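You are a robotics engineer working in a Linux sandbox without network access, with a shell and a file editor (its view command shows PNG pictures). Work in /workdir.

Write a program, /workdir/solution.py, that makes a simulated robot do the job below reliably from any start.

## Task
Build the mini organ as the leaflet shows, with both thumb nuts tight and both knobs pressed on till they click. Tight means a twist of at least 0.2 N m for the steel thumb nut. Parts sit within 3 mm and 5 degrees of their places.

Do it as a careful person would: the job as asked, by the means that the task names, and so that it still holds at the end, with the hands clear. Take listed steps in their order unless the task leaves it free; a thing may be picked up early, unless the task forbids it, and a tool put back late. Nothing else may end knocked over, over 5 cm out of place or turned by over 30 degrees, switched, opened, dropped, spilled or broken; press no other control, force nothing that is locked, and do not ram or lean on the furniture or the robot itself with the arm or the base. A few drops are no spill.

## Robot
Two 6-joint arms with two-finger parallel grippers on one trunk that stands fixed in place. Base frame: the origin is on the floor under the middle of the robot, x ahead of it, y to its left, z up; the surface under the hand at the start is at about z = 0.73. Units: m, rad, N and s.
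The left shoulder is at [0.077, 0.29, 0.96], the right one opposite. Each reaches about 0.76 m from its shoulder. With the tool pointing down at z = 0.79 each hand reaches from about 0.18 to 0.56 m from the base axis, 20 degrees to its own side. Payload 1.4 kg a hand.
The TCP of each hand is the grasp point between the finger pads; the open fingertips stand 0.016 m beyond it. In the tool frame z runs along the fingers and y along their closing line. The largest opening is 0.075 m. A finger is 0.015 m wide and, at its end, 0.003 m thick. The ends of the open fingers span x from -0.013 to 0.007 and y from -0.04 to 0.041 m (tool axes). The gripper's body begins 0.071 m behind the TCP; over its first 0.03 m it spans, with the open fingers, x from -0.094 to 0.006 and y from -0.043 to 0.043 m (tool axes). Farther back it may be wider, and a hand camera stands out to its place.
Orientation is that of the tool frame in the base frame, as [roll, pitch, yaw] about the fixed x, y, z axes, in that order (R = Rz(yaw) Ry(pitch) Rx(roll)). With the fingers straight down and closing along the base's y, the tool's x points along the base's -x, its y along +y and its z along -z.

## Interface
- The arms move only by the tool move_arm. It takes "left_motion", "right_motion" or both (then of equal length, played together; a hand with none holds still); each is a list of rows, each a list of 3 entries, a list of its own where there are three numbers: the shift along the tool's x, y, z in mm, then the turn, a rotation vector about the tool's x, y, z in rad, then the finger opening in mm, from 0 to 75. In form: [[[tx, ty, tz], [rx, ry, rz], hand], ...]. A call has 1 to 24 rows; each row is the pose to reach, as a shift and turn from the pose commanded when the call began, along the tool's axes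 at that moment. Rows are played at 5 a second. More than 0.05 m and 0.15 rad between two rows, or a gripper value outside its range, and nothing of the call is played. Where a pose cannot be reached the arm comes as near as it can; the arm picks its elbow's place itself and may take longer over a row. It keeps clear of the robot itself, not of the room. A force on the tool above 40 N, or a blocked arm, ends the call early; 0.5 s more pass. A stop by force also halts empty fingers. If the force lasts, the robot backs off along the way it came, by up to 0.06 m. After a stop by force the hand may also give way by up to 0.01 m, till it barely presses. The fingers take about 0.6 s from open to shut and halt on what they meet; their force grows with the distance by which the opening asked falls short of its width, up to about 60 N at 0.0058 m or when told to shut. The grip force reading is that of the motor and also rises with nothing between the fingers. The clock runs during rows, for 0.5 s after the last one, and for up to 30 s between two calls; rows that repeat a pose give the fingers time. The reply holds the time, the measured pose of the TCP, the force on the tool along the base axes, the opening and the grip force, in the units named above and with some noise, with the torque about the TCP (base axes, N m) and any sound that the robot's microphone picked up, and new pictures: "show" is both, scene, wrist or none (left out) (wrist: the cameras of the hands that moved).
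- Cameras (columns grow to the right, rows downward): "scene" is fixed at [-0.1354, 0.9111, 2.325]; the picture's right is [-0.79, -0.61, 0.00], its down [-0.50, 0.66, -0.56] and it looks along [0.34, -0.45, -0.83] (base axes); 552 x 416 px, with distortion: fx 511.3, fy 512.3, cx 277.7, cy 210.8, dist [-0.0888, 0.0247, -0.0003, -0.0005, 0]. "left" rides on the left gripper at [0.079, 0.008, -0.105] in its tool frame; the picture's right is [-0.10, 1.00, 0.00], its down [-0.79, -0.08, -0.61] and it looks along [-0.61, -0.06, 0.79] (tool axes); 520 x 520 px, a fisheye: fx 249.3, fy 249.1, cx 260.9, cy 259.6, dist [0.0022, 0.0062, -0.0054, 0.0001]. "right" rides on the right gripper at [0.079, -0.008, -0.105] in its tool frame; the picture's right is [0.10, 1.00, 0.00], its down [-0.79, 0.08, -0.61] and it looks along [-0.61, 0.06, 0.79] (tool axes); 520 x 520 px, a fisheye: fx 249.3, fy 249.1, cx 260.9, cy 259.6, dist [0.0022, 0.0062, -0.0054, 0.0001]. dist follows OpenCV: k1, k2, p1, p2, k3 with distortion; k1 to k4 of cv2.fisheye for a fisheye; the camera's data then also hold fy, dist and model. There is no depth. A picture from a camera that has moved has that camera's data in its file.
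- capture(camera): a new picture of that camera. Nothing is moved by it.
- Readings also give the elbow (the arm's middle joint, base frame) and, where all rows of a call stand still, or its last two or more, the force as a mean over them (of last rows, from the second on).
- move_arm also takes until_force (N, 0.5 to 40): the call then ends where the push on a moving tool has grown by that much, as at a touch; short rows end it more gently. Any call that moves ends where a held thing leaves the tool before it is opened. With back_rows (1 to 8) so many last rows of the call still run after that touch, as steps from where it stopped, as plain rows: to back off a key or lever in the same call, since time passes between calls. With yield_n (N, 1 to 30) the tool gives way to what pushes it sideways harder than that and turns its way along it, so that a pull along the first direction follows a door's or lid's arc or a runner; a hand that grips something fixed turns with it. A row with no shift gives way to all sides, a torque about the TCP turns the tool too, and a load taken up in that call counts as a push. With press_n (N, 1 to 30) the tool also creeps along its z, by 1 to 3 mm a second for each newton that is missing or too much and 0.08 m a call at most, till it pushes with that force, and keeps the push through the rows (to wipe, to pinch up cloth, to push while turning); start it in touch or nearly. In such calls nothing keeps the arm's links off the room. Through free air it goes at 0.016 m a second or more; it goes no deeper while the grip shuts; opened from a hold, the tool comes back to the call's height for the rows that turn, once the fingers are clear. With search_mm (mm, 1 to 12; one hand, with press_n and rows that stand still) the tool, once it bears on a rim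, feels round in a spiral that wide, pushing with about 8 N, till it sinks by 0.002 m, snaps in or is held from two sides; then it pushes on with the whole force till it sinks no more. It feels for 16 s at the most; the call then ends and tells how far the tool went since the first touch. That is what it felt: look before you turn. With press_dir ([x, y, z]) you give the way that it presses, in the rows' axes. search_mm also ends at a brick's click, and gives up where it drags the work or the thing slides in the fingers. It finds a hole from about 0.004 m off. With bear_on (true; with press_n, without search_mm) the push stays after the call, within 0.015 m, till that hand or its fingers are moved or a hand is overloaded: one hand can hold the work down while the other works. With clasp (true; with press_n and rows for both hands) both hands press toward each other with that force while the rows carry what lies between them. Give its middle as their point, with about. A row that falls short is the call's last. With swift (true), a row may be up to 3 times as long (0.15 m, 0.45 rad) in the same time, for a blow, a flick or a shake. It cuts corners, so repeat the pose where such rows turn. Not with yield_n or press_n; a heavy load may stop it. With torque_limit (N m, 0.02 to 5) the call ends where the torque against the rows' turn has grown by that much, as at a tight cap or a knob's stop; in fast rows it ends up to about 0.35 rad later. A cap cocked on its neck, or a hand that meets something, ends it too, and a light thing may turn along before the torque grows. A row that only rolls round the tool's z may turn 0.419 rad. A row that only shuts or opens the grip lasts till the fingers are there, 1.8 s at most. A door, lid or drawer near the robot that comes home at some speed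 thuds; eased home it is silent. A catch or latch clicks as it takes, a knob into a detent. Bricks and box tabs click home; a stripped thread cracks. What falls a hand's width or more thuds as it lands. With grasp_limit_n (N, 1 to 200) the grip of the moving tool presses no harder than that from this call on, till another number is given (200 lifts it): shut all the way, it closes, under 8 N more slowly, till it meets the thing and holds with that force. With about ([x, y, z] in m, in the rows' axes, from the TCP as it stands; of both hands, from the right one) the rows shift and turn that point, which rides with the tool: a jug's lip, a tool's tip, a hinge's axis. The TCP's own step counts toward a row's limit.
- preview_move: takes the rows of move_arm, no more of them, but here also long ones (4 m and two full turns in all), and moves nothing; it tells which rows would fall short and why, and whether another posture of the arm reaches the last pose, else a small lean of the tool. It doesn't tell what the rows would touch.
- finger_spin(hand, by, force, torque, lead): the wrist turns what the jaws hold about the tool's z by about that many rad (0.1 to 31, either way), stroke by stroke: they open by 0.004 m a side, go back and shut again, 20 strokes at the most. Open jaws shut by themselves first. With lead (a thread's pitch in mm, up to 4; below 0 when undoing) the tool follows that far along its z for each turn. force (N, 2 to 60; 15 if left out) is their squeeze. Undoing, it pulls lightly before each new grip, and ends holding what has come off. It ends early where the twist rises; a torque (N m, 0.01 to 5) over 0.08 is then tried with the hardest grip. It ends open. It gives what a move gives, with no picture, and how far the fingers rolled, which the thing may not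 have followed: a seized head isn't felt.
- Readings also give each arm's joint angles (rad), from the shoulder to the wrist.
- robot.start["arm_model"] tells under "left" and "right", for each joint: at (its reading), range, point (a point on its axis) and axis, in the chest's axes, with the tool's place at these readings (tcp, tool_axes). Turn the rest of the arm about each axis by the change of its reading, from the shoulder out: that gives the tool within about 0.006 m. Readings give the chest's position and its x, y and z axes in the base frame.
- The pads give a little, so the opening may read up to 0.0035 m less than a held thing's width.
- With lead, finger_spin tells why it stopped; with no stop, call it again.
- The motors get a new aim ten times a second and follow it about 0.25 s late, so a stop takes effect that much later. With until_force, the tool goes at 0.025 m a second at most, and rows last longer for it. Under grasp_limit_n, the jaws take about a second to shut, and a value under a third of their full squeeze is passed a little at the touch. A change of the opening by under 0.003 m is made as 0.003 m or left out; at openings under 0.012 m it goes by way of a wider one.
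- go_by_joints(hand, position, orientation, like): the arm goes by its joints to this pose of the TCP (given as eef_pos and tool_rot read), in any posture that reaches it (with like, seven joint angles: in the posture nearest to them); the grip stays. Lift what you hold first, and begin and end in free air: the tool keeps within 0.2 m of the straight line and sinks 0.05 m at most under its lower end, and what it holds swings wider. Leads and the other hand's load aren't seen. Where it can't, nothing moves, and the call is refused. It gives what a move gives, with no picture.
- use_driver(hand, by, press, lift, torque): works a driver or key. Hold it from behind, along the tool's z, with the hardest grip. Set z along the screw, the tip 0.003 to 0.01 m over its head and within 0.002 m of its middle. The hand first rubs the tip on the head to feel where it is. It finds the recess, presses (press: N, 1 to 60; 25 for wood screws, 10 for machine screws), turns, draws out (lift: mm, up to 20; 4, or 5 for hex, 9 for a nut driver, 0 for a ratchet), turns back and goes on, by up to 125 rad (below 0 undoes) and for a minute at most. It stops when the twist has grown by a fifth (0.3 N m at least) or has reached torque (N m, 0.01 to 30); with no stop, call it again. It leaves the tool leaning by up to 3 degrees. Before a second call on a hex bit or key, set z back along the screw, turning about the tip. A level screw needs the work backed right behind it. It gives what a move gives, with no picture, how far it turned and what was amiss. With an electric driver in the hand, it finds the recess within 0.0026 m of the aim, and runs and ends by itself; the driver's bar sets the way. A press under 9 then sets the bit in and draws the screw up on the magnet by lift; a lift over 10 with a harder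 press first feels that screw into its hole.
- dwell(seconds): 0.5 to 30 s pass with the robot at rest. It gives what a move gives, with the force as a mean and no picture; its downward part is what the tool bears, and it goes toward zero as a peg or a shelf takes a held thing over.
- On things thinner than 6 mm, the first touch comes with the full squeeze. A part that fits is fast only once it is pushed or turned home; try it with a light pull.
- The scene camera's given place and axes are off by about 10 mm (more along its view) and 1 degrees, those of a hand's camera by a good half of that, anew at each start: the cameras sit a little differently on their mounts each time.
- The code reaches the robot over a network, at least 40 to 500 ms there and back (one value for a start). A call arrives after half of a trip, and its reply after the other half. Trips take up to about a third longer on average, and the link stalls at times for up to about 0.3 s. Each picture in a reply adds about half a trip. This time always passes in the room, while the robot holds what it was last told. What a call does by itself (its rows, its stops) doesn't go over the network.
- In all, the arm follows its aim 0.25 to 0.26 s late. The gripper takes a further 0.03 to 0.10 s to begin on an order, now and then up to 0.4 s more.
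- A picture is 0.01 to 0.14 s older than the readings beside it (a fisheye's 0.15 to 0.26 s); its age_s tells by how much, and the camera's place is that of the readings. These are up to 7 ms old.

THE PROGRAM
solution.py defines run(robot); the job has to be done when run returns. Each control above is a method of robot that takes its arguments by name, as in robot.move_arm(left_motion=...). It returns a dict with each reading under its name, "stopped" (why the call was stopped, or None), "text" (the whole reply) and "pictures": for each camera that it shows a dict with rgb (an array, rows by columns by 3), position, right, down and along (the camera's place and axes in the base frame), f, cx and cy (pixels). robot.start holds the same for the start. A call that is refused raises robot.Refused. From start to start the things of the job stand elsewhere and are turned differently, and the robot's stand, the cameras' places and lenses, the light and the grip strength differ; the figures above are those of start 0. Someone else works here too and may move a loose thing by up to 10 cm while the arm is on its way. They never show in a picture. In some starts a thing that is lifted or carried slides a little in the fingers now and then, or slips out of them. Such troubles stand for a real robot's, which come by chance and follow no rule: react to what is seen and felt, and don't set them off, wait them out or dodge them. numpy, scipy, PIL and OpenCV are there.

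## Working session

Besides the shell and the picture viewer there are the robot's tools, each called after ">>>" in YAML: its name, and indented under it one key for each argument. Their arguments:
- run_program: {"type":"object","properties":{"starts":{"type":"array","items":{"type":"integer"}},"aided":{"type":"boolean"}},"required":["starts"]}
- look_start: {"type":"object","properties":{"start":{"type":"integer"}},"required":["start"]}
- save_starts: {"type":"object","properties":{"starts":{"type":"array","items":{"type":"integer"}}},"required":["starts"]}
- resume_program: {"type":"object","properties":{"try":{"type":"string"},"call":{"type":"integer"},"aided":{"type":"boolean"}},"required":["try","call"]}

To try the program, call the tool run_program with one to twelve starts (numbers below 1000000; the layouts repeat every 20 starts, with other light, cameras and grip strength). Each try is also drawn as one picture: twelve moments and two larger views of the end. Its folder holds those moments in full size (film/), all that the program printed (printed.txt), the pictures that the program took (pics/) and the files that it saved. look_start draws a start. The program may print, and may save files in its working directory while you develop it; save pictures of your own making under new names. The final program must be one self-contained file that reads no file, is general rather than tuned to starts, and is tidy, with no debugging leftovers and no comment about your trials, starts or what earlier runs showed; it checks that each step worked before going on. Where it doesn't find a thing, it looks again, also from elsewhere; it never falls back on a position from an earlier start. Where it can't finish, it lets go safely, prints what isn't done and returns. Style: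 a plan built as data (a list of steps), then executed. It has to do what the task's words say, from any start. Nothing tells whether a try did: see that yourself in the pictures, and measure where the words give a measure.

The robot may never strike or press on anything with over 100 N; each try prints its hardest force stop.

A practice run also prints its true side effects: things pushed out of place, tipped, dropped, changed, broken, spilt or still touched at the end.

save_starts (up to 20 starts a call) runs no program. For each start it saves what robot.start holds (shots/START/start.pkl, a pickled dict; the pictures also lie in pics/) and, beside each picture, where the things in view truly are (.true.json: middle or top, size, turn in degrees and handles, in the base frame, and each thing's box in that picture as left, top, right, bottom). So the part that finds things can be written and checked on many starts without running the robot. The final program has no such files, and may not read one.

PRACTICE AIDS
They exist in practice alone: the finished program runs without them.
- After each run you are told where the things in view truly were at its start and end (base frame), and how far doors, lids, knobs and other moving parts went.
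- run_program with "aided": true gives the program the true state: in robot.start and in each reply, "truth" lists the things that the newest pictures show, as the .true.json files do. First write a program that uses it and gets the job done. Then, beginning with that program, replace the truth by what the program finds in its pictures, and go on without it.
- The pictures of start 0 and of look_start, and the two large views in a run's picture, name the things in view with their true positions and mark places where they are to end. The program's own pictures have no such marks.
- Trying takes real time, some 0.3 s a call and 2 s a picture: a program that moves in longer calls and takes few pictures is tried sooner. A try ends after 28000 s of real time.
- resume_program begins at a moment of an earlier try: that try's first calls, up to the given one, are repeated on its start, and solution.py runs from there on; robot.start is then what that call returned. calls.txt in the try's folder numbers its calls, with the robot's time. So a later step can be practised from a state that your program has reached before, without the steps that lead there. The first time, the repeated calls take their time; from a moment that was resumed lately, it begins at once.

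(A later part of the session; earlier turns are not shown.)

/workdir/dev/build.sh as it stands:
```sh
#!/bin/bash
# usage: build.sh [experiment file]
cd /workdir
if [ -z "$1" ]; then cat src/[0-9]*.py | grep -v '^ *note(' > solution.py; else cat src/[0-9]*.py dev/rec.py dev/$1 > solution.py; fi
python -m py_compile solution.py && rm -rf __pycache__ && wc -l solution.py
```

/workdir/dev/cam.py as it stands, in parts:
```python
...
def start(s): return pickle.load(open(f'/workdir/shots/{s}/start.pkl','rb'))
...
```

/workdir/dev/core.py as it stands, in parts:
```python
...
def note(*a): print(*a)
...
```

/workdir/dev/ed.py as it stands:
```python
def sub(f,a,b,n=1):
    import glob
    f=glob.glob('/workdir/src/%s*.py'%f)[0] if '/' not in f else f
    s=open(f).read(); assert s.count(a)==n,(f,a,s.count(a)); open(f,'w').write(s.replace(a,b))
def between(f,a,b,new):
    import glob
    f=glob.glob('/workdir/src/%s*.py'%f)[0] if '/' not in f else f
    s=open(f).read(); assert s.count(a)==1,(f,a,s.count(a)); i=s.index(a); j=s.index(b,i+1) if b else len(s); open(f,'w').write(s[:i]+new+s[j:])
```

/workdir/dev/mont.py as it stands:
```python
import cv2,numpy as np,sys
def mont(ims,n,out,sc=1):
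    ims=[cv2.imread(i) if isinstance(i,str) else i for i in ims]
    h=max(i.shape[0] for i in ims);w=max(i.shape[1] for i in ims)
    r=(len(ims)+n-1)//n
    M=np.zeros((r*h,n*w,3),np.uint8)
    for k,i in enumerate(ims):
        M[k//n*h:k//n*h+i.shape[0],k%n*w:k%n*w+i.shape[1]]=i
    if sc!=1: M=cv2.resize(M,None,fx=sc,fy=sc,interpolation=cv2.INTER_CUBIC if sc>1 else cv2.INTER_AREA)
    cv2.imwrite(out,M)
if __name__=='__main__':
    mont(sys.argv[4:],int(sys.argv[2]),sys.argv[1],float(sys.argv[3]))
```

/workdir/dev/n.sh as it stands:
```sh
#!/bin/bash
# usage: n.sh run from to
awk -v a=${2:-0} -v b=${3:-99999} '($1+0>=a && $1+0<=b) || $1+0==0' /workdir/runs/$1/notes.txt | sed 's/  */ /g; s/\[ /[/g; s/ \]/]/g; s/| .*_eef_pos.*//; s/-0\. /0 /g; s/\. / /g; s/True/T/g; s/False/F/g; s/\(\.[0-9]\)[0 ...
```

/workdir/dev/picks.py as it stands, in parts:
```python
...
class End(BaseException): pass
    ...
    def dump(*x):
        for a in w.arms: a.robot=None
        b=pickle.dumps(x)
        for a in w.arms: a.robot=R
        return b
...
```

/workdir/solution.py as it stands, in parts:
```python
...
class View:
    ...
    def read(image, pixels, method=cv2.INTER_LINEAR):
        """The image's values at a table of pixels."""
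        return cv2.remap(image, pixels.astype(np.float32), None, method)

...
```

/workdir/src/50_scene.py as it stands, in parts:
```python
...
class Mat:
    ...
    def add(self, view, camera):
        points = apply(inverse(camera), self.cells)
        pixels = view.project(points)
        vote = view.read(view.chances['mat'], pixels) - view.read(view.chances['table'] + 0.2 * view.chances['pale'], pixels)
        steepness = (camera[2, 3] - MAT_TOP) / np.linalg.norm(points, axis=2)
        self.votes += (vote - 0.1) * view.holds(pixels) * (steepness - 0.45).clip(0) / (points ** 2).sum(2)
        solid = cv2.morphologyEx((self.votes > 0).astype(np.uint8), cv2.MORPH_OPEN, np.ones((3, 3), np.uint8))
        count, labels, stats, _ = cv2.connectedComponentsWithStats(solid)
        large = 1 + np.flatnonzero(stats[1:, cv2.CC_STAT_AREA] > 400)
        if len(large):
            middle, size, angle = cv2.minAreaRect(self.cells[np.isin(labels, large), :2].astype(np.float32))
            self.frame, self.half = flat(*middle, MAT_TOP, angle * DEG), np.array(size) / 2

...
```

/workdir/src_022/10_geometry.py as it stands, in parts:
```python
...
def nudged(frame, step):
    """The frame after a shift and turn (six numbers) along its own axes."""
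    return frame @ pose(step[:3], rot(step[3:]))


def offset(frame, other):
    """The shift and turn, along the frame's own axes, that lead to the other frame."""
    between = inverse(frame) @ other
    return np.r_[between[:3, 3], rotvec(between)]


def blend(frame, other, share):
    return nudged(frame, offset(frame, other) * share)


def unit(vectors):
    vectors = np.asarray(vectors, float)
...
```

```bash
cd /workdir/dev; python t57.py 021.170 73 81 92 strip; W=140 ./n.sh 022_start182 405 460 | grep -v search; W=140 ./n.sh 022_start184 268 312 | grep -v search
```

```text
84 [('strip', array([-29.95,  -5.63,  15.95,  10.36,  -0.05,   3.66]), (np.float64(1.2), array([0., 0., 1.]), True))]
86 [('strip', array([-29.06,   0.19,  13.93,   4.6 ,  -1.04,  -0.22]), (np.float64(1.2), array([0., 0., 1.]), True))]
87 [('strip', array([-28.9 ,  -0.61,  13.66,   0.29,  -1.17,  -0.49]), (np.float64(1.4), array([0., 0., 1.]), True))]
89 [('strip', array([-28.82,  -0.44,  13.74,   0.2 ,  -1.28,  -0.49]), (np.float64(1.4), array([0., 0., 1.]), True))]
90 [('strip', array([-28.89,  -0.26,  13.83,   0.21,  -1.93,  -0.45]), (np.float64(1.2), array([0., 0., 1.]), True))]
 0 0 STEP find the parts
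409 1180 things + ['cover'] - ['cover']
409 1180 verify cover [572.1 -265.7]
410 1184 PLAN ('cover', [572.0, -266.0], 'right', 'cost 4.6', [0.0, 0.0, 8.0], 'pitch 30', F)
411 1191 pick cover T moved [-0.1 0.1 0.1 0.1 -0.1 -0.] miss [-1.3 0 0.7]
413 1194 pick cover T moved [0 0 0 0.1 -0.1 -0.] miss [1.1 -0.3 0.1]
415 1198 shut [-1.9 1.5 1.1 -0.2 -0.2 -0.1] gap 57.0 of 58.5 52.7
416 1202 carry TF [0.2 2.5 1.1 0.1 -0.7 0.3] at [-2.3 0.2 49.5 -0.6 -0.1 0.2]
417 1204 carry TF [0.2 2.6 1.2 0.2 -1.3 0.3] at [-1.1 -0.6 27 0 -0.3 -0.1]
418 1206 carry TF [0.2 2.8 1.3 0.1 -1.9 0.3] at [0.2 -1.3 25.3 -0.1 -0.9 -0.2]
419 1207 carry TF [0.2 2.9 1.4 0.2 -2.4 0.3] at [0.6 -1.2 25.8 -0.1 -0.6 0.2]
420 1209 carry TF [0.2 2.9 1.5 0.2 -2.7 0.3] at [5.1 1.4 24.2 0.5 -1.2 -0.]
420 1209 RUB cover [5.2 1.3 25.2 5.1 1.4 23.2]
422 1216 carry TF [0.2 2.8 1.5 0.1 -3 0.3] at [5.8 3 23.8 0.8 -1.5 0.2]
422 1216 NOT ON cover [5.5 3 25.4 6.1 3 22.3]
424 1219 carry TF [0.2 2.8 1.6 0.1 -3.1 0.3] at [0 -0.4 27.6 0.1 -0.2 -0.]
425 1221 carry TF [0.2 2.8 1.6 0.1 -3.3 0.3] at [4 1.9 24.3 0.6 -1.4 -0.]
425 1221 RUB cover [4 1.9 25.5 3.9 1.9 23.2]
427 1228 carry TF [0.2 2.8 1.6 0.1 -3.4 0.3] at [2.5 3.3 24.9 0.5 -0.8 0.2]
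427 1228 NOT ON cover [2.2 3.3 25.8 2.8 3.3 23.9]
429 1231 carry TF [0.2 2.7 1.6 0 -3.5 0.3] at [-2.8 1.3 27.1 0 0 0.1]
430 1233 carry TF [0.2 2.7 1.7 0.1 -3.6 0.3] at [0.9 2.8 24.7 0.5 -0.9 0.1]
430 1233 RUB cover [0.7 2.8 25.5 1 2.8 23.8]
432 1240 carry TF [0.2 2.7 1.7 0.1 -3.7 0.3] at [0.5 4.9 22.3 0.7 -0.6 0.2]
432 1240 NOT ON cover [0 4.9 23.6 1 4.9 21.1]
434 1243 carry TF [0.2 2.8 1.7 0.1 -3.6 0.3] at [1 1.3 28.2 0 -0.2 0.3]
435 1245 carry TF [0.2 2.7 1.7 0.1 -3.9 0.3] at [2.9 -1.2 25.4 -0.1 -0.3 0.2]
436 1246 carry TF [0.2 2.8 1.8 0.1 -4 0.3] at [2.3 -1.1 25.2 -0.2 0.2 -0.3]
437 1248 carry TF [0.2 2.8 1.7 0 -4 0.3] at [6.3 0.8 23.9 0.5 -1 -0.2]
437 1248 RUB cover [6.6 0.8 24.8 6 0.8 22.9]
439 1255 carry TF [0.2 2.7 1.7 0 -3.8 0.3] at [5.2 1 24.6 0.4 -0.7 0.2]
439 1255 NOT ON cover [4.8 1 25.4 5.5 1 23.8]
440 1257 STUCK the cover does not go on
442 1266 carry TT [0.2 11.9 0.7 -0.1 0 0.3] at [14.5 -212.1 4.6 2.5 3.2 -74.6]
445 1272 PLAN ('cover', [481.0, -224.0], 'right', 'cost 1.6', [0.0, 0.0, 8.0], 'pitch 30', F)
446 1274 pick cover T moved [-0.1 0 0.1 0 0 0.] miss [-0.2 -0.4 1.7]
447 1276 pick cover T moved [0 -0.1 0 0 -0.2 0.] miss [1.8 0.5 1.6]
449 1280 shut [2.1 -0.8 -0.3 -0.1 0.2 -0.] gap 57.0 of 58.5 52.9
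451 1286 carry TF [0.3 -1.3 0.3 -0.1 -0.2 0.2] at [-3.1 -0.6 47.3 -0.5 0.5 0.1]
452 1288 carry TF [0.4 -1.3 0.3 0 -0.2 0.2] at [-0.5 -0.5 25.7 -0.1 0 0.]
453 1289 carry TF [0.4 -1.3 0.4 0 -0.2 0.2] at [0.6 -0.1 17.4 0.1 -0.3 -0.1]
454 1291 carry TF [0.4 -1.3 0.4 0 -0.1 0.2] at [0.6 0.1 1 0.1 -0.2 -0.]
456 1294 SEATED cover T [0.1 0.2 -0.1 0.2 0 0.]
456 1294 STEP screw the left thumb nut tight
456 1294 PLAN ('nut', [353.0, 380.0], 'left', 'cost 0.0', [0.0, 0.0, 4.0], 'pitch 0', F)
458 1304 pick nut T moved [0 0 0 0 0 -0.] miss [-2 0.8 -2.3]
459 1306 pick nut T moved [0.1 -0.1 0 0 0 -0.] miss [-0.5 -0.1 0.1]
 0 0 STEP find the parts
268 712 verify black key [352 -57.2]
269 715 PLAN ('black key', [352.0, -57.0], 'right', 'cost 0.1', [0.0, 0.0, 18.0], 'pitch 5', F)
270 718 pick black key T moved [-0.3 0.1 0.3 0.1 0 0.] miss [-0.8 0.2 0.9]
272 721 pick black key T moved [-0.5 0.3 0.6 0.3 0 0.1] miss [-0.4 1 -1.1]
274 724 shut [0.9 -0.2 -1.7 0 0 -0.] gap 10.1 of 10.3 51.4
275 729 carry TT [-1.1 0.1 1.5 0 -0.1 0.1] at [-0.2 0.2 48.5 0.1 0.1 0.1]
276 730 carry TT [-1.2 0.2 1.4 0.1 -0.2 0.2] at [-0.2 0.4 25.2 0.1 0.2 0.2]
277 732 carry TT [-1.2 0.2 1.3 0.1 -0.3 0.2] at [-0.4 0.6 24 0.2 -0.2 0.1]
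277 732 RUB black key [-0.4 0.6 24.2 -0.4 0.4 23.8]
279 739 carry TT [-1.3 0.3 1.1 0.1 -0.3 0.3] at [-3.9 3.2 23.3 0.4 0.3 0.5]
279 739 NOT ON black key [-3.9 3.5 23.1 -3.9 2.8 23.6]
281 742 carry TT [-1.4 0.2 0.8 0.2 -0.4 0.3] at [1.3 2.4 26.6 0.3 -0.7 -0.2]
282 744 carry TT [-1.5 0.2 0.6 0.2 -0.4 0.4] at [0.3 1.5 25.3 0.1 -0.5 -0.1]
283 745 carry TT [-1.5 0.3 0.4 0.2 -0.5 0.4] at [-0.4 -0.2 23.5 0.2 0.1 -0.2]
284 747 carry TT [-1.5 0.3 0.3 0.3 -0.5 0.5] at [-1.1 0.3 22.5 0.2 0.1 0.2]
284 747 RUB black key [-1.1 0.4 22.4 -1.1 0.1 22.6]
286 754 carry TT [-1.5 0.3 0.7 0.3 -0.5 0.5] at [-4.8 -3.9 21.8 -0.2 1 0.2]
286 754 NOT ON black key [-4.8 -3.8 21.2 -4.8 -4.1 22.6]
288 757 carry TT [-1.6 0.3 0.8 0.3 -0.6 0.5] at [-0.9 -0.6 25.7 0 0.1 -0.1]
289 759 carry TT [-1.6 0.4 0.6 0.3 -0.6 0.5] at [-1.2 0.8 23.8 0.1 -0.1 -0.1]
290 761 carry TT [-1.6 0.4 0.5 0.4 -0.7 0.5] at [-2.5 0.9 22.5 0.1 -0.2 -0.]
290 761 RUB black key [-2.5 0.9 22.6 -2.5 1 22.4]
292 768 carry TT [-1.7 0.4 0.5 0.4 -0.8 0.6] at [-7.3 2.3 21.5 0.1 0.7 0.7]
292 768 NOT ON black key [-7.3 2.7 21 -7.3 1.8 22.]
294 771 carry TT [-1.7 0.4 0.4 0.4 -0.8 0.6] at [1.3 -0.7 24.2 -0.3 0 0.4]
295 773 carry TT [-1.7 0.4 0.3 0.4 -0.8 0.6] at [0.5 -1 21.8 0.5 0.4 -0.2]
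295 773 RUB black key [0.5 -1.1 21.5 0.5 -0.9 22.1]
297 780 carry TT [-1.7 0.4 0.3 0.5 -0.9 0.6] at [-3.9 -3.4 20.4 -0.1 1.4 -0.1]
297 780 NOT ON black key [-3.9 -3.4 19.6 -3.9 -3.4 21.6]
298 782 STUCK the black key does not go on
299 789 carry TT [-1.8 0.4 0.1 0.5 -1 0.6] at [-13.9 -120.2 24.6 -0.3 0 0.1]
302 795 PLAN ('black key', [332.0, -176.0], 'right', 'cost 0.0', [0.0, 0.0, 18.0], 'pitch 5', F)
303 797 pick black key T moved [0 0 -0.1 0 0.1 0.1] miss [1.2 -0.8 1.4]
304 799 pick black key T moved [0 0 -0.2 0.1 0.1 0.2] miss [-2.3 0.3 -0.3]
306 802 shut [-1.4 -0.8 -1.7 -0.2 -0.1 0.1] gap 9.6 of 10.3 52.1
307 807 carry TT [1.3 0.1 1.7 0 -0.1 0.] at [0.2 0.3 49.6 0 -0.1 -0.2]
308 809 carry TT [1.3 0.1 1.6 0 -0.2 0.] at [-0.9 0 23.6 -0.1 0.1 0.3]
309 811 carry TT [1.3 0.1 1.6 0.1 -0.2 0.] at [0.8 1.2 14.5 0.2 -0.3 0.3]
310 812 carry TT [1.2 0.2 1.6 0.1 -0.2 0.1] at [0.9 0.7 0.4 0.2 -0.1 0.1]
312 816 SEATED black key T [0.2 -0.4 -0.4 0.6 0.5 0.2]
312 816 STEP put the cover on
312 816 PLAN ('cover', [512.0, -319.0], 'right', 'cost 0.5', [0.0, 0.0, 3.0], 'pitch 5', F)
```

```bash
cd /workdir/dev; W=140 ./n.sh 022_start184 396 530 | grep -v "search\| pick \|verify" | head -70; W=140 ./n.sh 022_start181 490 612 | grep -v "search\| pick \|verify" | head -50
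```

```text
 0 0 STEP find the parts
396 1048 STUCK the nut has slipped out of the fingers
399 1061 things + ['nut on its side'] - []
400 1065 things + [] - ['nut on its side']
403 1081 things + ['knob on its side'] - []
404 1087 things + [] - ['knob on its side']
422 1169 things + ['nut on its side'] - []
423 1176 PLAN ('nut on its side', [404.0, -120.0], 'right', 'cost 3.4', [-0.0, 1.0, 7.0], 'pitch -15', [384.0, -224.0])
424 1183 things + [] - ['nut on its side']
424 1183 PICK FAILED nut on its side
426 1192 things + ['nut on its side'] - []
428 1200 PLAN ('nut on its side', [407.0, -119.0], 'right', 'cost 3.4', [-0.0, 2.0, 8.0], 'pitch -28', [384.0, -224.0])
429 1210 things + [] - ['nut on its side']
429 1210 PICK FAILED nut on its side
435 1250 things + ['knob on its side'] - []
436 1254 things + [] - ['knob on its side']
454 1336 things + ['nut on its side'] - []
455 1342 PLAN ('nut on its side', [405.0, -117.0], 'right', 'cost 3.5', [0.0, 2.0, 8.0], 'pitch 30', [384.0, -224.0])
461 1362 shut [-2.4 -2.2 -0.2 0.9 0.1 -0.6] gap 15.4 of 24.0 52.0
462 1363 PICK FAILED nut on its side
463 1365 PLAN ('nut on its side', [408.0, -120.0], 'right', 'cost 7.1', [0.0, 3.0, 9.0], 'pitch 44', [384.0, -224.0])
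464 1370 things + [] - ['nut on its side']
464 1370 PICK FAILED nut on its side
466 1377 things + ['nut on its side'] - []
468 1387 PLAN ('nut on its side', [415.0, -120.0], 'right', 'cost 3.4', [-0.0, 1.0, 7.0], 'pitch -15', [384.0, -224.0])
469 1394 things + [] - ['nut on its side']
469 1394 PICK FAILED nut on its side
472 1408 things + ['nut on its side'] - []
473 1413 PLAN ('nut on its side', [416.0, -118.0], 'right', 'cost 4.6', [-0.0, 1.0, 7.0], 'pitch -15', [384.0, -224.0])
476 1422 PICK FAILED nut on its side
477 1424 PLAN ('nut on its side', [417.0, -117.0], 'right', 'cost 7.5', [-0.0, 1.0, 7.0], 'pitch -15', [384.0, -224.0])
478 1428 PICK FAILED nut on its side
479 1430 PLAN ('nut on its side', [417.0, -117.0], 'right', 'cost 10.3', [-0.0, 1.0, 7.0], 'pitch -15', [384.0, -224.0])
480 1434 PICK FAILED nut on its side
499 1513 things + ['nut on its side'] - ['nut on its side']
499 1513 PLAN ('nut on its side', [416.0, -119.0], 'right', 'cost 3.4', [-0.0, 2.0, 8.0], 'pitch -28', [384.0, -224.0])
501 1523 PICK FAILED nut on its side
502 1525 PLAN ('nut on its side', [416.0, -119.0], 'right', 'cost 4.6', [0.0, 2.0, 8.0], 'pitch 30', [360.0, -248.0])
504 1535 things + ['knob on its side'] - ['nut on its side']
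504 1535 PICK FAILED nut on its side
505 1537 STUCK the nut could not be taken up
525 1614 things + ['nut on its side'] - ['knob on its side']
526 1618 PLAN ('nut on its side', [415.0, -119.0], 'right', 'cost 3.4', [-0.0, 1.0, 7.0], 'pitch -15', [384.0, -224.0])
 0 0 STEP find the parts
490 1318 STUCK the nut has slipped out of the fingers
493 1330 things + ['nut'] - []
495 1339 PLAN ('nut', [414.0, -41.0], 'right', 'cost 0.1', [0.0, 0.0, 4.0], 'pitch 0', F)
500 1357 shut [0.1 2.8 -0.1 -0.4 -0.1 0.1] gap 15.3 of 24.0 50.2
501 1358 PICK FAILED nut
502 1360 PLAN ('nut', [417.0, -41.0], 'right', 'cost 1.5', [0.0, 0.0, 4.0], 'pitch 0', F)
504 1368 things + [] - ['nut']
504 1368 PICK FAILED nut
516 1420 things + ['black key'] - []
517 1424 things + [] - ['black key']
533 1499 things + ['nut on its side'] - []
535 1509 things + [] - ['nut on its side']
540 1533 STUCK no nut is to be seen
544 1550 things + ['black key'] - []
545 1554 things + [] - ['black key']
561 1628 things + ['nut on its side'] - []
563 1637 things + [] - ['nut on its side']
565 1646 things + ['nut on its side'] - []
566 1653 things + [] - ['nut on its side']
569 1666 STUCK no nut is to be seen
586 1732 things + ['nut on its side'] - []
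587 1736 PLAN ('nut on its side', [411.0, -41.0], 'right', 'cost 3.5', [0.0, 2.0, 8.0], 'pitch 30', [408.0, -152.0])
588 1742 PICK FAILED nut on its side
589 1744 PLAN ('nut on its side', [411.0, -41.0], 'left', 'cost 6.6', [-0.0, 1.0, 7.0], 'pitch -15', [408.0, 280.0])
595 1763 shut [1 2.3 0.4 -0.2 -0.1 -0.2] gap 13.6 of 24.0 49.7
596 1764 PICK FAILED nut on its side
597 1766 PLAN ('nut on its side', [411.0, -41.0], 'right', 'cost 7.9', [0.0, 3.0, 9.0], 'pitch 44', [408.0, -152.0])
600 1778 things + [] - ['nut on its side']
600 1778 PICK FAILED nut on its side
611 1825 things + ['black key'] - []
```

```bash
cd /workdir/dev; python v.py -s 1.6 -n 3 -c 60,300,140,380 -r 022.184:399,423,460 022.181:495,499,588
```

```text
(no output)
```

View /workdir/dev/v/a.png

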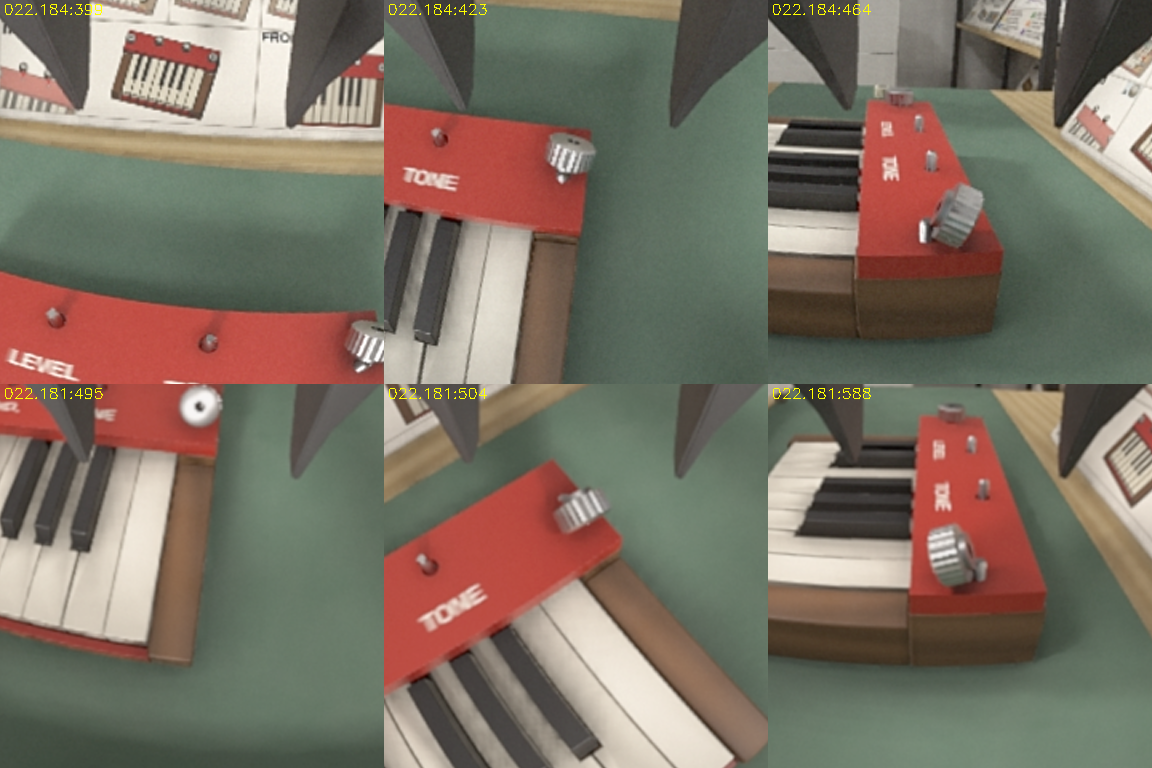

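```bash
cd /workdir; cat src/40_belief.py
```

```text
# ---------------------------------------------------------------- the arms' joints

class Chain:
    """The six joints of one arm: a yaw, three pitches, a sideways tilt and a roll."""

    USED = [0, 1, 3, 4, 5, 6]

    def __init__(self, start, name):
        model = start['arm_model'][name]
        chest = pose(np.array(start['chest position']) * 1000, Rotation.from_matrix(np.array(start['chest axes']).T).as_matrix())
        self.home = np.array(model['at'])[self.USED]
        self.limits = np.array(model['range'])[self.USED]
        self.points = apply(chest, np.array(model['point'])[self.USED] * 1000)
        self.axes = unit(np.array(model['axis'])[self.USED] @ chest[:3, :3].T)
        self.tool = chest @ pose(np.array(model['tcp']) * 1000, Rotation.from_matrix(np.array(model['tool_axes']).T).as_matrix())
        self.centre = self.points[5] + self.axes[5] * ((self.points[4] - self.points[5]) @ self.axes[5])

    def forward(self, joints):
        """The tool's pose, and for each joint a point on its axis and the axis."""
        frame, points, axes = np.eye(4), [], []
        for point, axis, angle in zip(self.points, self.axes, joints - self.home):
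            points.append(apply(frame, point))
            axes.append(frame[:3, :3] @ axis)
            turned = rot(axis * angle)
            frame = frame @ pose(point - turned @ point, turned)
        return frame @ self.tool, np.array(points), np.array(axes)

    def solve(self, tools):
        """The joint angles for a stack of tool poses, with the elbow up, or straight if they are too far."""
        def angle_about(axis, start, end):
            return np.arctan2(np.cross(start, end) @ axis, (start * end).sum(-1) - (start @ axis) * (end @ axis))

        def turned(axis, angles, vectors):
            return Rotation.from_rotvec(np.outer(angles, axis)).apply(vectors)

        moves = np.reshape(tools, (-1, 4, 4)) @ inverse(self.tool)
        base, shoulder, elbow, wrist, centre = *self.points[:4], self.centre
        yaw, pitch, _, _, tilt, roll = self.axes
        centres = moves[:, :3, :3] @ centre + moves[:, :3, 3]
        swing = angle_about(yaw, centre - base, centres - base)
        rolls = turned(yaw, -swing, moves[:, :3, :3] @ roll)
        tilts = unit(np.cross(pitch, rolls)) * np.sign(np.cross(pitch, roll) @ tilt)
        bend = angle_about(pitch, tilt, tilts)
        span = turned(yaw, -swing, centres - base) + base - turned(pitch, bend, centre - wrist) - shoulder
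        upper, lower = elbow - shoulder, wrist - elbow
        cosine = ((span * span).sum(1) - upper @ upper - lower @ lower) / (2 * length(upper) * length(lower))
        folded = angle_about(pitch, upper, lower)
        fold = np.sign(folded) * np.arccos(cosine.clip(-1, 1)) - folded
        lift = angle_about(pitch, upper + turned(pitch, fold, lower), span)
        sway = angle_about(tilt, roll, turned(pitch, -bend, rolls))
        twist = angle_about(roll, np.einsum('nji,nj->ni', moves[:, :3, :3], turned(yaw, swing, tilts)), tilt)
        return wrapped(self.home + np.c_[swing, lift, fold, bend - lift - fold, sway, twist])


# ---------------------------------------------------------------- what is known, and how well

class Belief:
    """A Kalman filter over the errors of both arms and the poses of all things."""

    def __init__(self):
        self.doubt, self.members = np.zeros((0, 0)), []

    def enrol(self, member, deviations):
        member.slot = slice(len(self.doubt), len(self.doubt) + len(deviations))
        self.doubt = block_diag(self.doubt, np.diag(deviations ** 2))
        self.members.append(member)

    def dismiss(self, member):
        size = member.slot.stop - member.slot.start
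        self.doubt = np.delete(np.delete(self.doubt, member.slot, 0), member.slot, 1)
        for later in self.members[self.members.index(member) + 1:]:
            later.slot = slice(later.slot.start - size, later.slot.stop - size)
        self.members.remove(member)

    def loosen(self, member, deviations, kept=1.):
        """Adds doubt to a member, and keeps only a share of what was known about it."""
        self.doubt[:, member.slot] *= kept
        self.doubt.T[:, member.slot] *= kept
        self.doubt[member.slot, member.slot] += np.diag(deviations ** 2)

    def widened(self, member, columns):
        matrix = np.zeros((6, len(self.doubt)))
        matrix[:, member.slot] = columns
        return matrix

    def learn(self, link, match, noise):
        """Takes in a match; the link tells how its pose depends on all the errors."""
        doubt = link @ self.doubt @ link.T + noise
        firmness = np.linalg.inv(doubt)
        left = np.linalg.inv(firmness + match.information)
        gain = self.doubt @ link.T @ firmness
        self.update(gain @ left @ (match.firmness + match.information) @ match.step, gain @ (doubt - left) @ gain.T)

    def observe(self, link, surplus, deviations):
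        """Takes in that some linked figures are greater than believed by a surplus."""
        gain = self.doubt @ link.T @ np.linalg.inv(link @ self.doubt @ link.T + np.diag(deviations ** 2))
        self.update(gain @ surplus, gain @ link @ self.doubt)

    def update(self, steps, relief):
        self.doubt = (self.doubt - relief + (self.doubt - relief).T) / 2
        for member in self.members:
            member.correct(steps[member.slot])


class Thing:
    """A thing of the job. Its pose is kept in the frame of what carries it: a hand, the case or nothing."""

    def __init__(self, belief, kind, frame, deviations):
        self.belief, self.kind, self.local, self.parent = belief, kind, frame, None
        self.best_view, self.failed_grasps, self.seen_from = 0., [], []
        belief.enrol(self, deviations)

    @property
    def part(self):
        return PART_OF[self.kind]

    @property
    def shape(self):
        return SHAPES[self.kind]

    @property
    def sure(self):
        """Whether it has been seen from places well apart, which a mere likeness in the background would not be."""
        return length(np.ptp(self.seen_from, axis=0)) > 55

    @property
    def pose(self):
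        return self.parent.pose @ self.local if self.parent else self.local

    def correct(self, step):
        self.local = nudged(self.local, step * (1, 1, 1, 1, 1, self.kind not in STANDING_ROUND))

    def sway(self):
        """How its pose in the room depends on all the errors."""
        return self.belief.widened(self, carrier(self.pose)) + (self.parent.sway() if self.parent else 0)

    def pass_to(self, parent, local, deviations):
        self.parent, self.local = parent, local
        self.belief.loosen(self, deviations, 0.)


class Hand:
    """Where a hand and its camera truly are: the readings, corrected by what the pictures have taught."""

    BASE, ZERO, SAG, GEAR, LASH, PLAY, FLANGE, MOUNT = (slice(6 * n, 6 * n + 6) for n in range(8))
    ERRORS = np.r_[spread((20, 2, 2), (0.1, 0.8, 0.35)), np.array([0.3, 0.6, 0.5, 2.6, 1.4, 2.1]) * DEG,
                   np.array([0.01, 0.3, 1.1, 0.9, 0.5, 0.2]) * DEG, np.full(6, 0.002), np.full(6, 0.1 * DEG),
                   np.full(6, 0.1 * DEG), spread((0.7, 0.7, 2), 0.4), spread((3.5, 3.5, 6.5), 0.5)]

    def __init__(self, belief, start, name):
        self.belief, self.name, self.side = belief, name, 1 if name == 'left' else -1
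        self.chain, self.balance, self.finger_views = Chain(start, name), Balance(), 0
        self.errors = np.zeros(len(self.ERRORS))
        belief.enrol(self, self.ERRORS)
        self.joints, self.slack = self.chain.home, np.zeros(6)
        self.take_readings(start)
        belief.observe((carrier(inverse(self.pose)) @ self.sway())[:3], np.zeros(3), np.array([2., 4., 4.]))
        picture = start['pictures'][name]
        axes = Rotation.from_matrix(np.array([picture['right'], picture['down'], picture['along']]).T).as_matrix()
        self.given_mount = inverse(self.reading) @ pose(np.array(picture['position']) * 1000, axes)

    def take_readings(self, reply):
        axes = Rotation.from_euler('xyz', reply[self.name + '_tool_rot']).as_matrix()
        self.reading = pose(np.array(reply[self.name + '_eef_pos']) * 1000, axes)
        self.gap = reply[self.name + '_finger_gap'] * 1000
        joints = np.array(reply[self.name + '_joint angles'])[Chain.USED]
        self.slack = (self.slack + (joints - self.joints) / (0.15 * DEG)).clip(-1, 1)
        kept = np.ones(len(self.errors))
        kept[self.PLAY] = np.exp(-length(joints - self.joints) / 0.3 - 0.05)
        self.errors *= kept
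        self.belief.loosen(self, self.ERRORS * np.sqrt(1 - kept ** 2), kept)
        self.joints = joints
        self.correct(0)

    def bending(self, joints):
        """What each kind of joint error adds to the joint angles, for each unit of it."""
        tool, points, axes = self.chain.forward(joints)
        masses = np.vstack([points[2:4], apply(tool, (-44, 0, -110))])
        weights = np.array([[1, 1, 1], [0.4, 0.3, 0.5], [0, 0.4, 0.7], [0, 0, 2], [0, 0, 2], [0, 0, 2]])
        load = (np.cross(axes[:, None], masses - points[:, None])[..., 2] * weights).sum(1) / 300
        return np.array([np.ones(6), load, joints - self.chain.home, self.slack, np.ones(6)])

    def joint_errors(self, joints):
        return (self.bending(joints) * self.errors[self.ZERO.start:self.PLAY.stop].reshape(-1, 6)).sum(0)

    def corrected(self, reading, joints):
        """The true pose of the tool for a reading."""
        bent = self.chain.forward(joints + self.joint_errors(joints))[0] @ inverse(self.chain.forward(joints)[0])
        return nudged(nudged(np.eye(4), self.errors[self.BASE]) @ bent @ reading, self.errors[self.FLANGE])

    def correct(self, step):
        self.errors += step
        self.pose = self.corrected(self.reading, self.joints)

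    @property
    def mount(self):
        return nudged(self.given_mount, self.errors[self.MOUNT])

    @property
    def camera(self):
        return self.pose @ self.mount

    def sway(self):
        """How the tool's pose in the room depends on all the errors."""
        _, points, axes = self.chain.forward(self.joints)
        twists = np.c_[np.cross(points, axes), axes].T
        columns = [np.eye(6), *(twists * row for row in self.bending(self.joints)), carrier(self.pose), np.zeros((6, 6))]
        return self.belief.widened(self, np.hstack(columns))

    def camera_sway(self):
        columns = np.zeros((6, len(self.errors)))
        columns[:, self.MOUNT] = carrier(self.camera)
        return self.sway() + self.belief.widened(self, columns)
```

```bash
cd /workdir; dev/build.sh; python -m pyflakes solution.py 2>&1 | head; cat > dev/tidy.py <<'E'
import ast, re, collections
src = open('/workdir/solution.py').read(); tree = ast.parse(src)
words = collections.Counter(re.findall(r'[A-Za-z_]\w*', re.sub(r'"""[\s\S]*?"""|#.*', '', src)))
for n in ast.walk(tree):
    if isinstance(n, (ast.FunctionDef, ast.ClassDef)) and words[n.name] < 2: print('unused def', n.name)
    if isinstance(n, ast.FunctionDef):
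        st = {x.id for x in ast.walk(n) if isinstance(x, ast.Name) and isinstance(x.ctx, ast.Store)} | {a.arg for a in n.args.args}
        ld = {x.id for x in ast.walk(n) if isinstance(x, ast.Name) and isinstance(x.ctx, ast.Load)}
        if st - ld - {'_'}: print('unused local', n.name, st - ld - {'_'})
names = {x.id for x in ast.walk(tree) if isinstance(x, ast.Name) and isinstance(x.ctx, ast.Store) and x.id.isupper()}
print('unused const', [n for n in names if words[n] < 2])
sa = {x.attr for x in ast.walk(tree) if isinstance(x, ast.Attribute) and isinstance(x.ctx, ast.Store)}
la = {x.attr for x in ast.walk(tree) if isinstance(x, ast.Attribute) and isinstance(x.ctx, ast.Load)}
print('unused attr', sa - la)
L = [len(l) for l in src.split('\n')]; print('lines', len(L), '>120', sum(l > 120 for l in L), '>130', sum(l > 130 for l in L), '>140', sum(l > 140 for l in L), max(L))
E
python dev/tidy.py; grep -n "note\b\|print(\|open(\|start [0-9]\|trial\|TODO" solution.py
```

```text
2448 solution.py
python3.13: No module named pyflakes
unused def blend
unused def run
unused local add {'count'}
unused const ['SAG', 'GEAR', 'LASH']
unused attr set()
lines 2449 >120 101 >130 38 >140 10 147
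2439:            print(f'Trouble with "{step.name}": {trouble}')
2448:    print('Not done: ' + '; '.join(step.name for step in plan) if plan else 'The organ is built.')
```

```bash
cd /workdir/dev; grep -n "blend" *.py | head -3; cat > e1.py <<'E'
from ed import *
sub('10','''def blend(frame, other, share):
    return nudged(frame, offset(frame, other) * share)


''','')
sub('50','count, labels, stats, _ = cv2','_, labels, stats, _ = cv2')
E
python e1.py
cat > wrap.py <<'E'
"""wraps long lines at the shallowest bracketed break point; checks that the AST stays"""
import ast, glob, io, tokenize, sys
W = 120
for f in sorted(glob.glob('/workdir/src/[0-9]*.py')):
    src = open(f).read(); before = ast.dump(ast.parse(src)); skip = set()
    while True:
        lines = src.split('\n')
        todo = [i for i, l in enumerate(lines) if len(l) > W and not l.lstrip().startswith('note(') and l not in skip]
        if not todo: break
        i = todo[0]; line = lines[i]; stack = []; cands = []; prev = None; infs = 0
        for t in tokenize.generate_tokens(io.StringIO(src).readline):
            if t.start[0] > i + 1: break
            infs += (t.type == tokenize.FSTRING_START) - (t.type == tokenize.FSTRING_END)
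            if t.start[0] == i + 1 and stack and prev.end[0] == i + 1 and t.type not in (tokenize.NL, tokenize.NEWLINE) and not (infs and t.type != tokenize.FSTRING_START):
                o = stack[-1]; hang = lines[o[0] - 1][o[1] + 1:].strip() == ''
                ind = len(line) - len(line.lstrip()) if hang else o[1] + 1
                rank = {'for': 0, 'if': 0.5, 'or': 1, 'and': 1.2, 'else': 1.3}.get(t.string, 2 if prev.string == ',' and t.string not in ')]}' else 3 if t.string in '+-' and line[t.end[1]] == ' ' else 4 if t.string in ('@', '*', '/') and line[t.end[1]] == ' ' else None)
                if rank is not None and len(line[:t.start[1]].rstrip()) <= W and ind + len(line) - t.start[1] <= W:
                    cands.append((len(stack) * 10 + rank + (t.start[1] if rank == 0 else -t.start[1]) / 1000, t.start[1], ind))
            if t.type == tokenize.OP and t.string in '([{': stack.append(t.start)
            if t.type == tokenize.OP and t.string in ')]}': stack.pop()
            prev = t
        if not cands or min(cands)[2] > 52: skip.add(line); print('HAND', f[-14:], i + 1, line); continue
        _, c, ind = min(cands); lines[i:i + 1] = [line[:c].rstrip(), ' ' * ind + line[c:]]; src = '\n'.join(lines)
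        if len(sys.argv) < 2: print(lines[i]); print(lines[i + 1])
    assert ast.dump(ast.parse(src)) == before
    if len(sys.argv) > 1: open(f, 'w').write(src)
E
python wrap.py
```

```text
    return [box((x - 1.7, x + 1.7), ys, (12, top), None)
            for x, ys, top in ((44, (-84, 84), 41), (-10, (-49, 72), 30), (-66, (-84, 84), 30))]
    return Shape([box((-46.5, 46.5), (-5.1, 5.1), (0, 16), 'black'), Solid(cap, 'black'), hole(BLACK_HOLE, 0, 16, 2)],
                 2.)
    holes = [hole(x, side * y, 12, radius)
             for x, y, radius in ((0, STUD_Y, 3.3), (11, SHAFT_Y, 4.1)) for side in (1, -1)]
    levels = ((tip, 6.5, -5.6, -0.1, 2.65), (-12.5, 6, -28.4, 0.7, 7.4), (-53, 6.1, -66.4, 3.45, 23.8),
              (-62.3, 6.1, -66.4, 3.45, 23.8))
    return [Solid([(x, sign * (gap / 2 + y), level[0]) for level in pair for x in level[1:3] for y in level[3:]],
                  'finger')
    return Shape(finger_solids(gap, 13)
                 + [box((-30, 6.1), (side * (gap / 2 - 33.5), side * (gap / 2 + 24)), (-74, -63), None, False),
    heels = Solid([(x, side * (gap / 2 + y), z)
                   for x, y, z in ((-44, 10, -28), (-44, 24, -63), (-95, 24, -63)) for side in (1, -1)], None)
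    'knob': Shape([post(0, 0, [(0, 10.75), (15.8, 10.75)], 'white', 32),
                   post(0, 0, [(15.4, 7.7), (15.81, 7.7)], 'grey')]),
    side = planes[np.argmin(planes[:, :3] @ down / (planes[:, :3] @ weight + planes[:, 3])),
                  :3] if part in KEYS else down
    return Solid([(radius * np.sin(angle), radius * np.cos(angle), z)
                  for angle in np.linspace(-1.1, 1.1, 7) for z in heights], paint)
        return [post(0, 0, [(0, 5.6), (3, 5.6)], None, 8, False),
                post(0, 0, [(2.8, 11.7), (14.2, 11.7)], None, 16, False),
        return [post(0, 0, [(0.05, 10.75), (15.75, 10.75)], 'white', 32),
                post(0, 0, [(0, 10.6), (15.8, 10.6)], None, 16, False), hole(0, 0, 0, 3)]
    return SHAPES[part].solids + [hole(x, 0, 0, 2)
                                  for x in ((58.1, -51.9) if part in WHITE_KEYS else (BLACK_HOLE, -19.3))]
SIDES = [(KEYS, 'left side', (0, 1, 0)), (KEYS, 'right side', (0, -1, 0)), (ROUND, 'side', (0, -1, 0)),
         (['strip'], 'side', (1, 0, 0))]
TOPPLED = {f'{part} on its {name}': Toppled(part, toppled_frame(part, np.array(down)), part)
           for parts, name, down in SIDES for part in parts}
TOPPLED.update({kind: Toppled(part, shift(z=SHAPES[part].high[2]) @ turn(np.pi), f'{part} on its side')
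                for part, kind in UPTURNED.items()})
CHEST_CORNERS = [(x, y * (CHEST_SIDE + 25), CHEST_TOP)
                 for x, y in ((-100, 1), (CHEST_FRONT + 8, 1), (CHEST_FRONT + 8, -1), (-100, -1))]
        sums = cv2.resize(np.dstack([mat * (green - usual), mat]), None, fx=1 / 8, fy=1 / 8,
                          interpolation=cv2.INTER_AREA)
HAND src/30_view.py 182         across, place = abs(self.shape.along[self.index, 0]) < 0.5, self.shape.points[self.index, 0] / self.shape.high[0]
HAND src/30_view.py 204         shifts = (self.view.project(seen[:, None] + 0.01 * self.pose[:3, :3].T) - pixels[:, None]).transpose(0, 2, 1) / 0.01
            step = np.linalg.solve(self.information + self.firmness,
                                   weighted @ places[rows, best] - self.firmness @ start)
                    and self.in_sight([middle])[0]
                and not self.shape.hides(self.eye, (middle + 3 * sight)[None], 0)[0]):
        chest = pose(np.array(start['chest position']) * 1000,
                     Rotation.from_matrix(np.array(start['chest axes']).T).as_matrix())
        self.tool = chest @ pose(np.array(model['tcp']) * 1000,
                                 Rotation.from_matrix(np.array(model['tool_axes']).T).as_matrix())
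        columns = [np.eye(6), *(twists * row for row in self.bending(self.joints)), carrier(self.pose),
                   np.zeros((6, 6))]
HAND rc/50_scene.py 16         vote = view.read(view.chances['mat'], pixels) - view.read(view.chances['table'] + 0.2 * view.chances['pale'], pixels)
        places = apply(self.frame,
                       list(itertools.product(*(np.linspace(-h, h, 1 + round(h / 85)) for h in self.half - 25), [0])))
        return [thing
                for thing in self.things if not thing.parent and thing.kind != 'case' and part in (None, thing.part)]
        return bool(self.case) and (abs(apply(inverse(self.case.pose), place)) < self.case.shape.high
                                    + margin)[:2].all()
        tips = np.array([] if inside > 8 else [0] * int(inside > -Mat.BORDER - 8)
                        if kind in TOPPLED else [0, 5, 25, 45])
                yield from ((lowered(axes @ rot(along * roll * DEG), MAT_TOP + raised - 2, 0 * UP), level)
                            for roll in (40, -40))
HAND rc/50_scene.py 129                 if angle == 0 and overlap < 6 and self.mat.supports(shape, shift(*-10 * self.mat.outward(place)) @ tipped):
    CREEP = {**dict.fromkeys(PARTS, spread((0.35, 0.35, 0.5), 0.5)),
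             **dict.fromkeys(ROUND, spread((0.15, 0.15, 0.6), 0.3)),
HAND rc/50_scene.py 161         """The covariance of a match's own error. Small round things, and dark ones in the dark fingers, are hard to place."""
        return self.NOISE + carrier(top) @ (np.outer(sight, sight)
                                            + np.diag(spread(across, tilt) ** 2)) @ carrier(top).T
HAND rc/50_scene.py 193         """Looks for a thing where it is expected, then as if it or its bearer had slipped. None if it is out of sight."""
            covers = [thing for thing in self.scene.things
                      if thing.parent is case and thing.kind == 'cover' and thing is not target]
            if (PART_OF[kind] in KEYS and match.ends < 0.35
                or not mat.supports(SHAPES[kind], self.hand.camera @ match.pose)
                    or match.ground() < (0.75 if kind in TOPPLED and PART_OF[kind] not in WHITE_KEYS
                                         and outward[0] > 0.7 else 0.3)):
        settled = Counter(thing.part
                          for thing in self.scene.things if thing.sure and self.scene.mat.inside(thing.pose[:3, 3]) > 0)
                                   for kind in kinds
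                                   for frame in frames for resting, deviations in self.scene.restings(kind, frame)
            if any(sighting.score > 1.7
                   for sighting in found) or not (self.scene.surveyed and (but or found or lacking)):
        tables = [cv2.resize(self.view.project(apply(inverse(self.hand.camera), cells[2::5, 2::5] + height * UP)),
                             (size, size))
        spots = spots[abs(self.scene.work_height(places) - raised) < 11
                      if raised else self.scene.mat.inside(places) > -110].reshape(-1, 2)
HAND rc/50_scene.py 308         rim = np.array([p for p in itertools.product(*(np.linspace(-h, h, int(np.clip(h / 8, 3, 10))) for h in half + margin))
            around = self.view.project(apply(inverse(self.hand.camera) @ frame,
                                             np.c_[rim, np.full(len(rim), heights[-1])]))[None]
                if patch.paint in ('pale',
                                   'black') and abs(extent - np.ptp(patch.xs) - 12) < 0.3 * np.ptp(patch.xs) + 11:
        free = self.unexplained(*(thing for thing in self.scene.things
                                  if thing not in self.scene.loose() and thing.kind not in alike))
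        return all((thing.shape.bounds.distance(apply(inverse(thing.pose), points)) < 0.5).mean() < 0.2
                   for thing in things)
        self.belief.learn(carrier(inverse(thing.pose)) @ (thing.sway() - self.hand.camera_sway()), sighting.match,
                          self.NOISE)
HAND rc/50_scene.py 398         thing.best_view, thing.seen_from = self.telling(thing.kind, sighting.match), [*seen_from, self.hand.camera[:3, 3]]
        sighting = slide.any() and self.sighting(thing.kind, thing.pose @ shift(*slide), Scene.FLAT / 2,
                                                 self.covers(thing))
    fingers = [(16, 2.5, (7, -6)), (2, 4.5, (7, -17)), (-13, 7.5, (7, -28)), (-27, 13.5, (7, -41)),
               (-41, 18.5, (7, -54)), (-57, 24.5, (7, -66))]
    levels = [(z, gap / 2 + y, xs)
              for z, y, xs in fingers] + [(-70, 45, (7, -95)), (-105, 45, (7, -95)), (-150, 40, (7, -95))]
            frame = nudged(self.chain.forward(first + share * (last - first))[0],
                           errors[0] + share * (errors[1] - errors[0]))
            return shift(*apply(straight - frame, wrist)[:2] + unit(spoke) * max(least - length(spoke), 0),
                         (straight - frame)[2, 3]) @ frame
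        needed = 16 * np.pi / 2 * max(max(length(step[:3]) / pace, length(step[3:]) / 0.14)
                                      for step in map(offset, marks, marks[1:]))
        tools = aloft([flat(*place[:2], MAT_TOP + 139 + max(pitch, 0), yaw + aside * DEG) @ shift(-back)
                       @ pointing(0, pitch * DEG)
        return ([((x, middle, z), width, 0, cost)
                 for x, z, cost in ((-12, 4, 0), (-2, 4, 0.1), (-8, 9.5, 0.15), (22, 5, 0.4), (52, 4, 0.9))]
        'strip': [((0, y, z), 13.8, 90, abs(y) / 80 + (z - 0.8) / 6)
                  for y in (0, 25, -25, 60, -60) for z in (0.8, 2.3)],
        'cover': [((0, y, z), 58.5, 90, abs(y) / 70 + z / 30)
                  for y in (0, 23.5, -23.5, 50, -50, 80, -80) for z in (2.5, 5.2)],
HAND c/70_grasps.py 33     for (tips, width, yaw, cost), flip, pitch in itertools.product(holds(kind), (0, 180), (-37, -30, -20, -10, 0, 5, 10, 20, 30, 38, 45)):
HAND c/70_grasps.py 34         tool = shift(*tips) @ shift(z=5 * abs(np.sin(pitch * DEG))) @ pointing((yaw + flip) * DEG, pitch * DEG) @ shift(z=-FINGER_TIP)
        if all(gripper_shape(round(width + 2)).distance(apply(inverse(tool @ shift(x)), SHAPES[kind].points)).min() > 0
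               for x in (-2, 2)):
            yield Grasp(tool, width, cost + (abs(pitch) / 12 if kind in ROUND else abs(pitch - 4) / 70), np.eye(4),
                        kind)
HAND c/70_grasps.py 63         tool = shift(*apply(frame, point)) @ pointing(np.arctan2(-across[0], across[1]) + yaw * DEG, pitch * DEG) @ shift(z=depth - FINGER_TIP)
                yield Grasp(tool, width, (pitch / 50) ** 2 + (np.pi - lean(rest @ tool)) ** 2 + angle / 60, rest,
                            turned)
    return lift @ tips @ turn(z=yaw * DEG) @ turn(*np.cross(grasp.tool[:3, 1], UP) * roll
                                                  * DEG) @ inverse(tips) @ grasp.tool
                    least = min(least, shape.distance(points).min(),
                                gripper.distance(apply(inverse(between), shape.points)).min())
                     if self.room(self.scene.case.pose @ shift(z=height) @ seat @ grasp.tool, grasp.width + 4,
                                  self.others(thing)) > 0), np.inf)
        return np.maximum(arm.strain(tools, min(width + 12, WIDE_OPEN)),
                          0.5 * arm.strain(aloft(tools))).reshape(tools.shape[:-2])
HAND c/70_grasps.py 156         tools, width = thing.pose @ np.array([option[1] for option in options]), max(option[0].width for option in options)
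        strains[:, [rolled(taken) and apply(taken, (0, 0, FINGER_TIP))[2]
                    + abs(taken[2, 1]) * grasp.width / 2 > thing.shape.high[2] - 4.5
            room = self.opening(thing, thing.pose, taken,
                                grasp.width)[1] if np.isfinite(strains[:, number]).any() else 0
HAND c/70_grasps.py 199             cv2.fillConvexPoly(free, cv2.convexHull(np.round((corners - mat.cells[0, 0])[:, :2] / mat.CELL).astype(np.int32)), 0)
        costs = np.array([moves[n].cost + self.strain(moves[n].arm, frames @ tools[n], moves[n].grasp.width)
                          for n in best])
                total += np.min([arm.strain(frames @ shift(x, side * y, 85) @ pointing(-0.3 * arm.side, pitch * DEG))
                                 + pitch * toll
        costs[[self.scene.mat.inside(apply(frame, case.shape.bounds.corners)).min() < -7 or frame[0, 3] < 335
               for frame in frames]] += 99
        moves = [move._replace(cost=move.cost + self.strain(move.arm, frame @ move.grasp.tool, move.grasp.width),
                               place=frame)
HAND c/70_grasps.py 280                     cost = arm.strain([tool, shift(*step) @ tool]).sum() + len(others) + abs(step[1] / step[0]) * 4 + pitch / 50
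            if (length(step) > 20 and np.isfinite(arm.strain(tools, arm.gap)).all()
                and not self.in_the_way(thing, shift(*step) @ thing.pose)
                        for arm in self.arms
                        for grasp in grasps(outcome) if outcome in PARTS or grasp.outcome != outcome]
                  for arm in {move.arm for move in seatings} - {move.arm for move in pickups}
                  for grasp in grasps(outcome)]
            if all(self.room(shift(z=3) @ move.place @ grasp.rest @ grasp.tool, grasp.width + 7, self.others(thing)) > 3
                   for grasp in needed):
        moves = [pickup._replace(cost=pickup.cost + seating.cost, seat=seating.seat)
                 for pickup in pickups for seating in seatings
                options.append((worst.min() + 100 / count, arm, axis, yaws[worst.argmin()],
                                yaws[worst.argmin() + count - 1]))
            self.search(place[:2] + [(0, 0), (60, 90), (-60, 90), (-60, -90), (60, -90)],
                        lambda: not self.scene.missing())
HAND c/80_worker.py 93         """The loose things that are a certain part. If none is known, its look-alikes and then all places are looked at."""
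        self.search(self.scene.mat.tour(),
                    lambda: any(len(thing.failed_grasps) != 3 for thing in self.scene.loose(part)))
HAND 85_handling.py 23             if not found or length(miss) > 0.2 * height + 13 or (abs(offset(planned, thing.pose)) > spread(10, 12)).any():
HAND 85_handling.py 44                 doubt = spread((0.4, 0.4, 1), (0.3, 0.3, 0.7)) if thing.kind == 'black key' else spread((0.7, 0.7, 1), 1)
        arm.set_fingers(move.grasp.width + 8
                        if righted else self.planner.opening(thing, place, move.grasp.tool, move.grasp.width)[0])
        thing.pass_to(None, flat(*resting[:2, 3], MAT_TOP, heading(resting)), Scene.FLAT
                      if righted else spread((2, 2, 0.3), (0.3, 0.3, 2)))
               **dict.fromkeys(WHITE_KEYS, (21, [(58.1, 0, 0), (-51.9, 0, 0)])),
               'black key': (21, [(BLACK_HOLE, 0, 0), (-46, 0, 0)]),
            move.arm.go(shift(z=self.ENTRIES[kind][0] + 7 - self.misfit(move)[:, 2].mean()) @ move.arm.pose,
                        touching=True)
        move.thing.pass_to(self.scene.case, shift(z=(move.seat - move.thing.local)[2, 3]) @ move.thing.local,
                           spread(0.4, 0.3))
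                arm.sweep([tool_at(yaw, 0.6 * height - 0.5) for yaw in steps_between(first, last, 0.3)],
                          grasp_limit_n=15)
        free = arm.sweep([tool_at(yaw) for yaw in steps_between(first, max(first - 2.1, last + 0.6), 0.1)], push=push,
                         torque_limit=0.2)
        *(Step(f'put the {notes[number]} key on its pins', Builder.insert,
               (part, shift(-14.1, WHITE_PLACES[number], 20)))
        *(Step(f'screw the {name} thumb nut tight', Builder.screw_on, (shift(STUD_X, side * STUD_Y, 54.8),))
          for name, side in sides),
        *(Step(f'press the {name} knob on', Builder.press_on, (shift(SHAFT_X + 0.8, side * SHAFT_Y, 56.6),))
          for name, side in sides),
```

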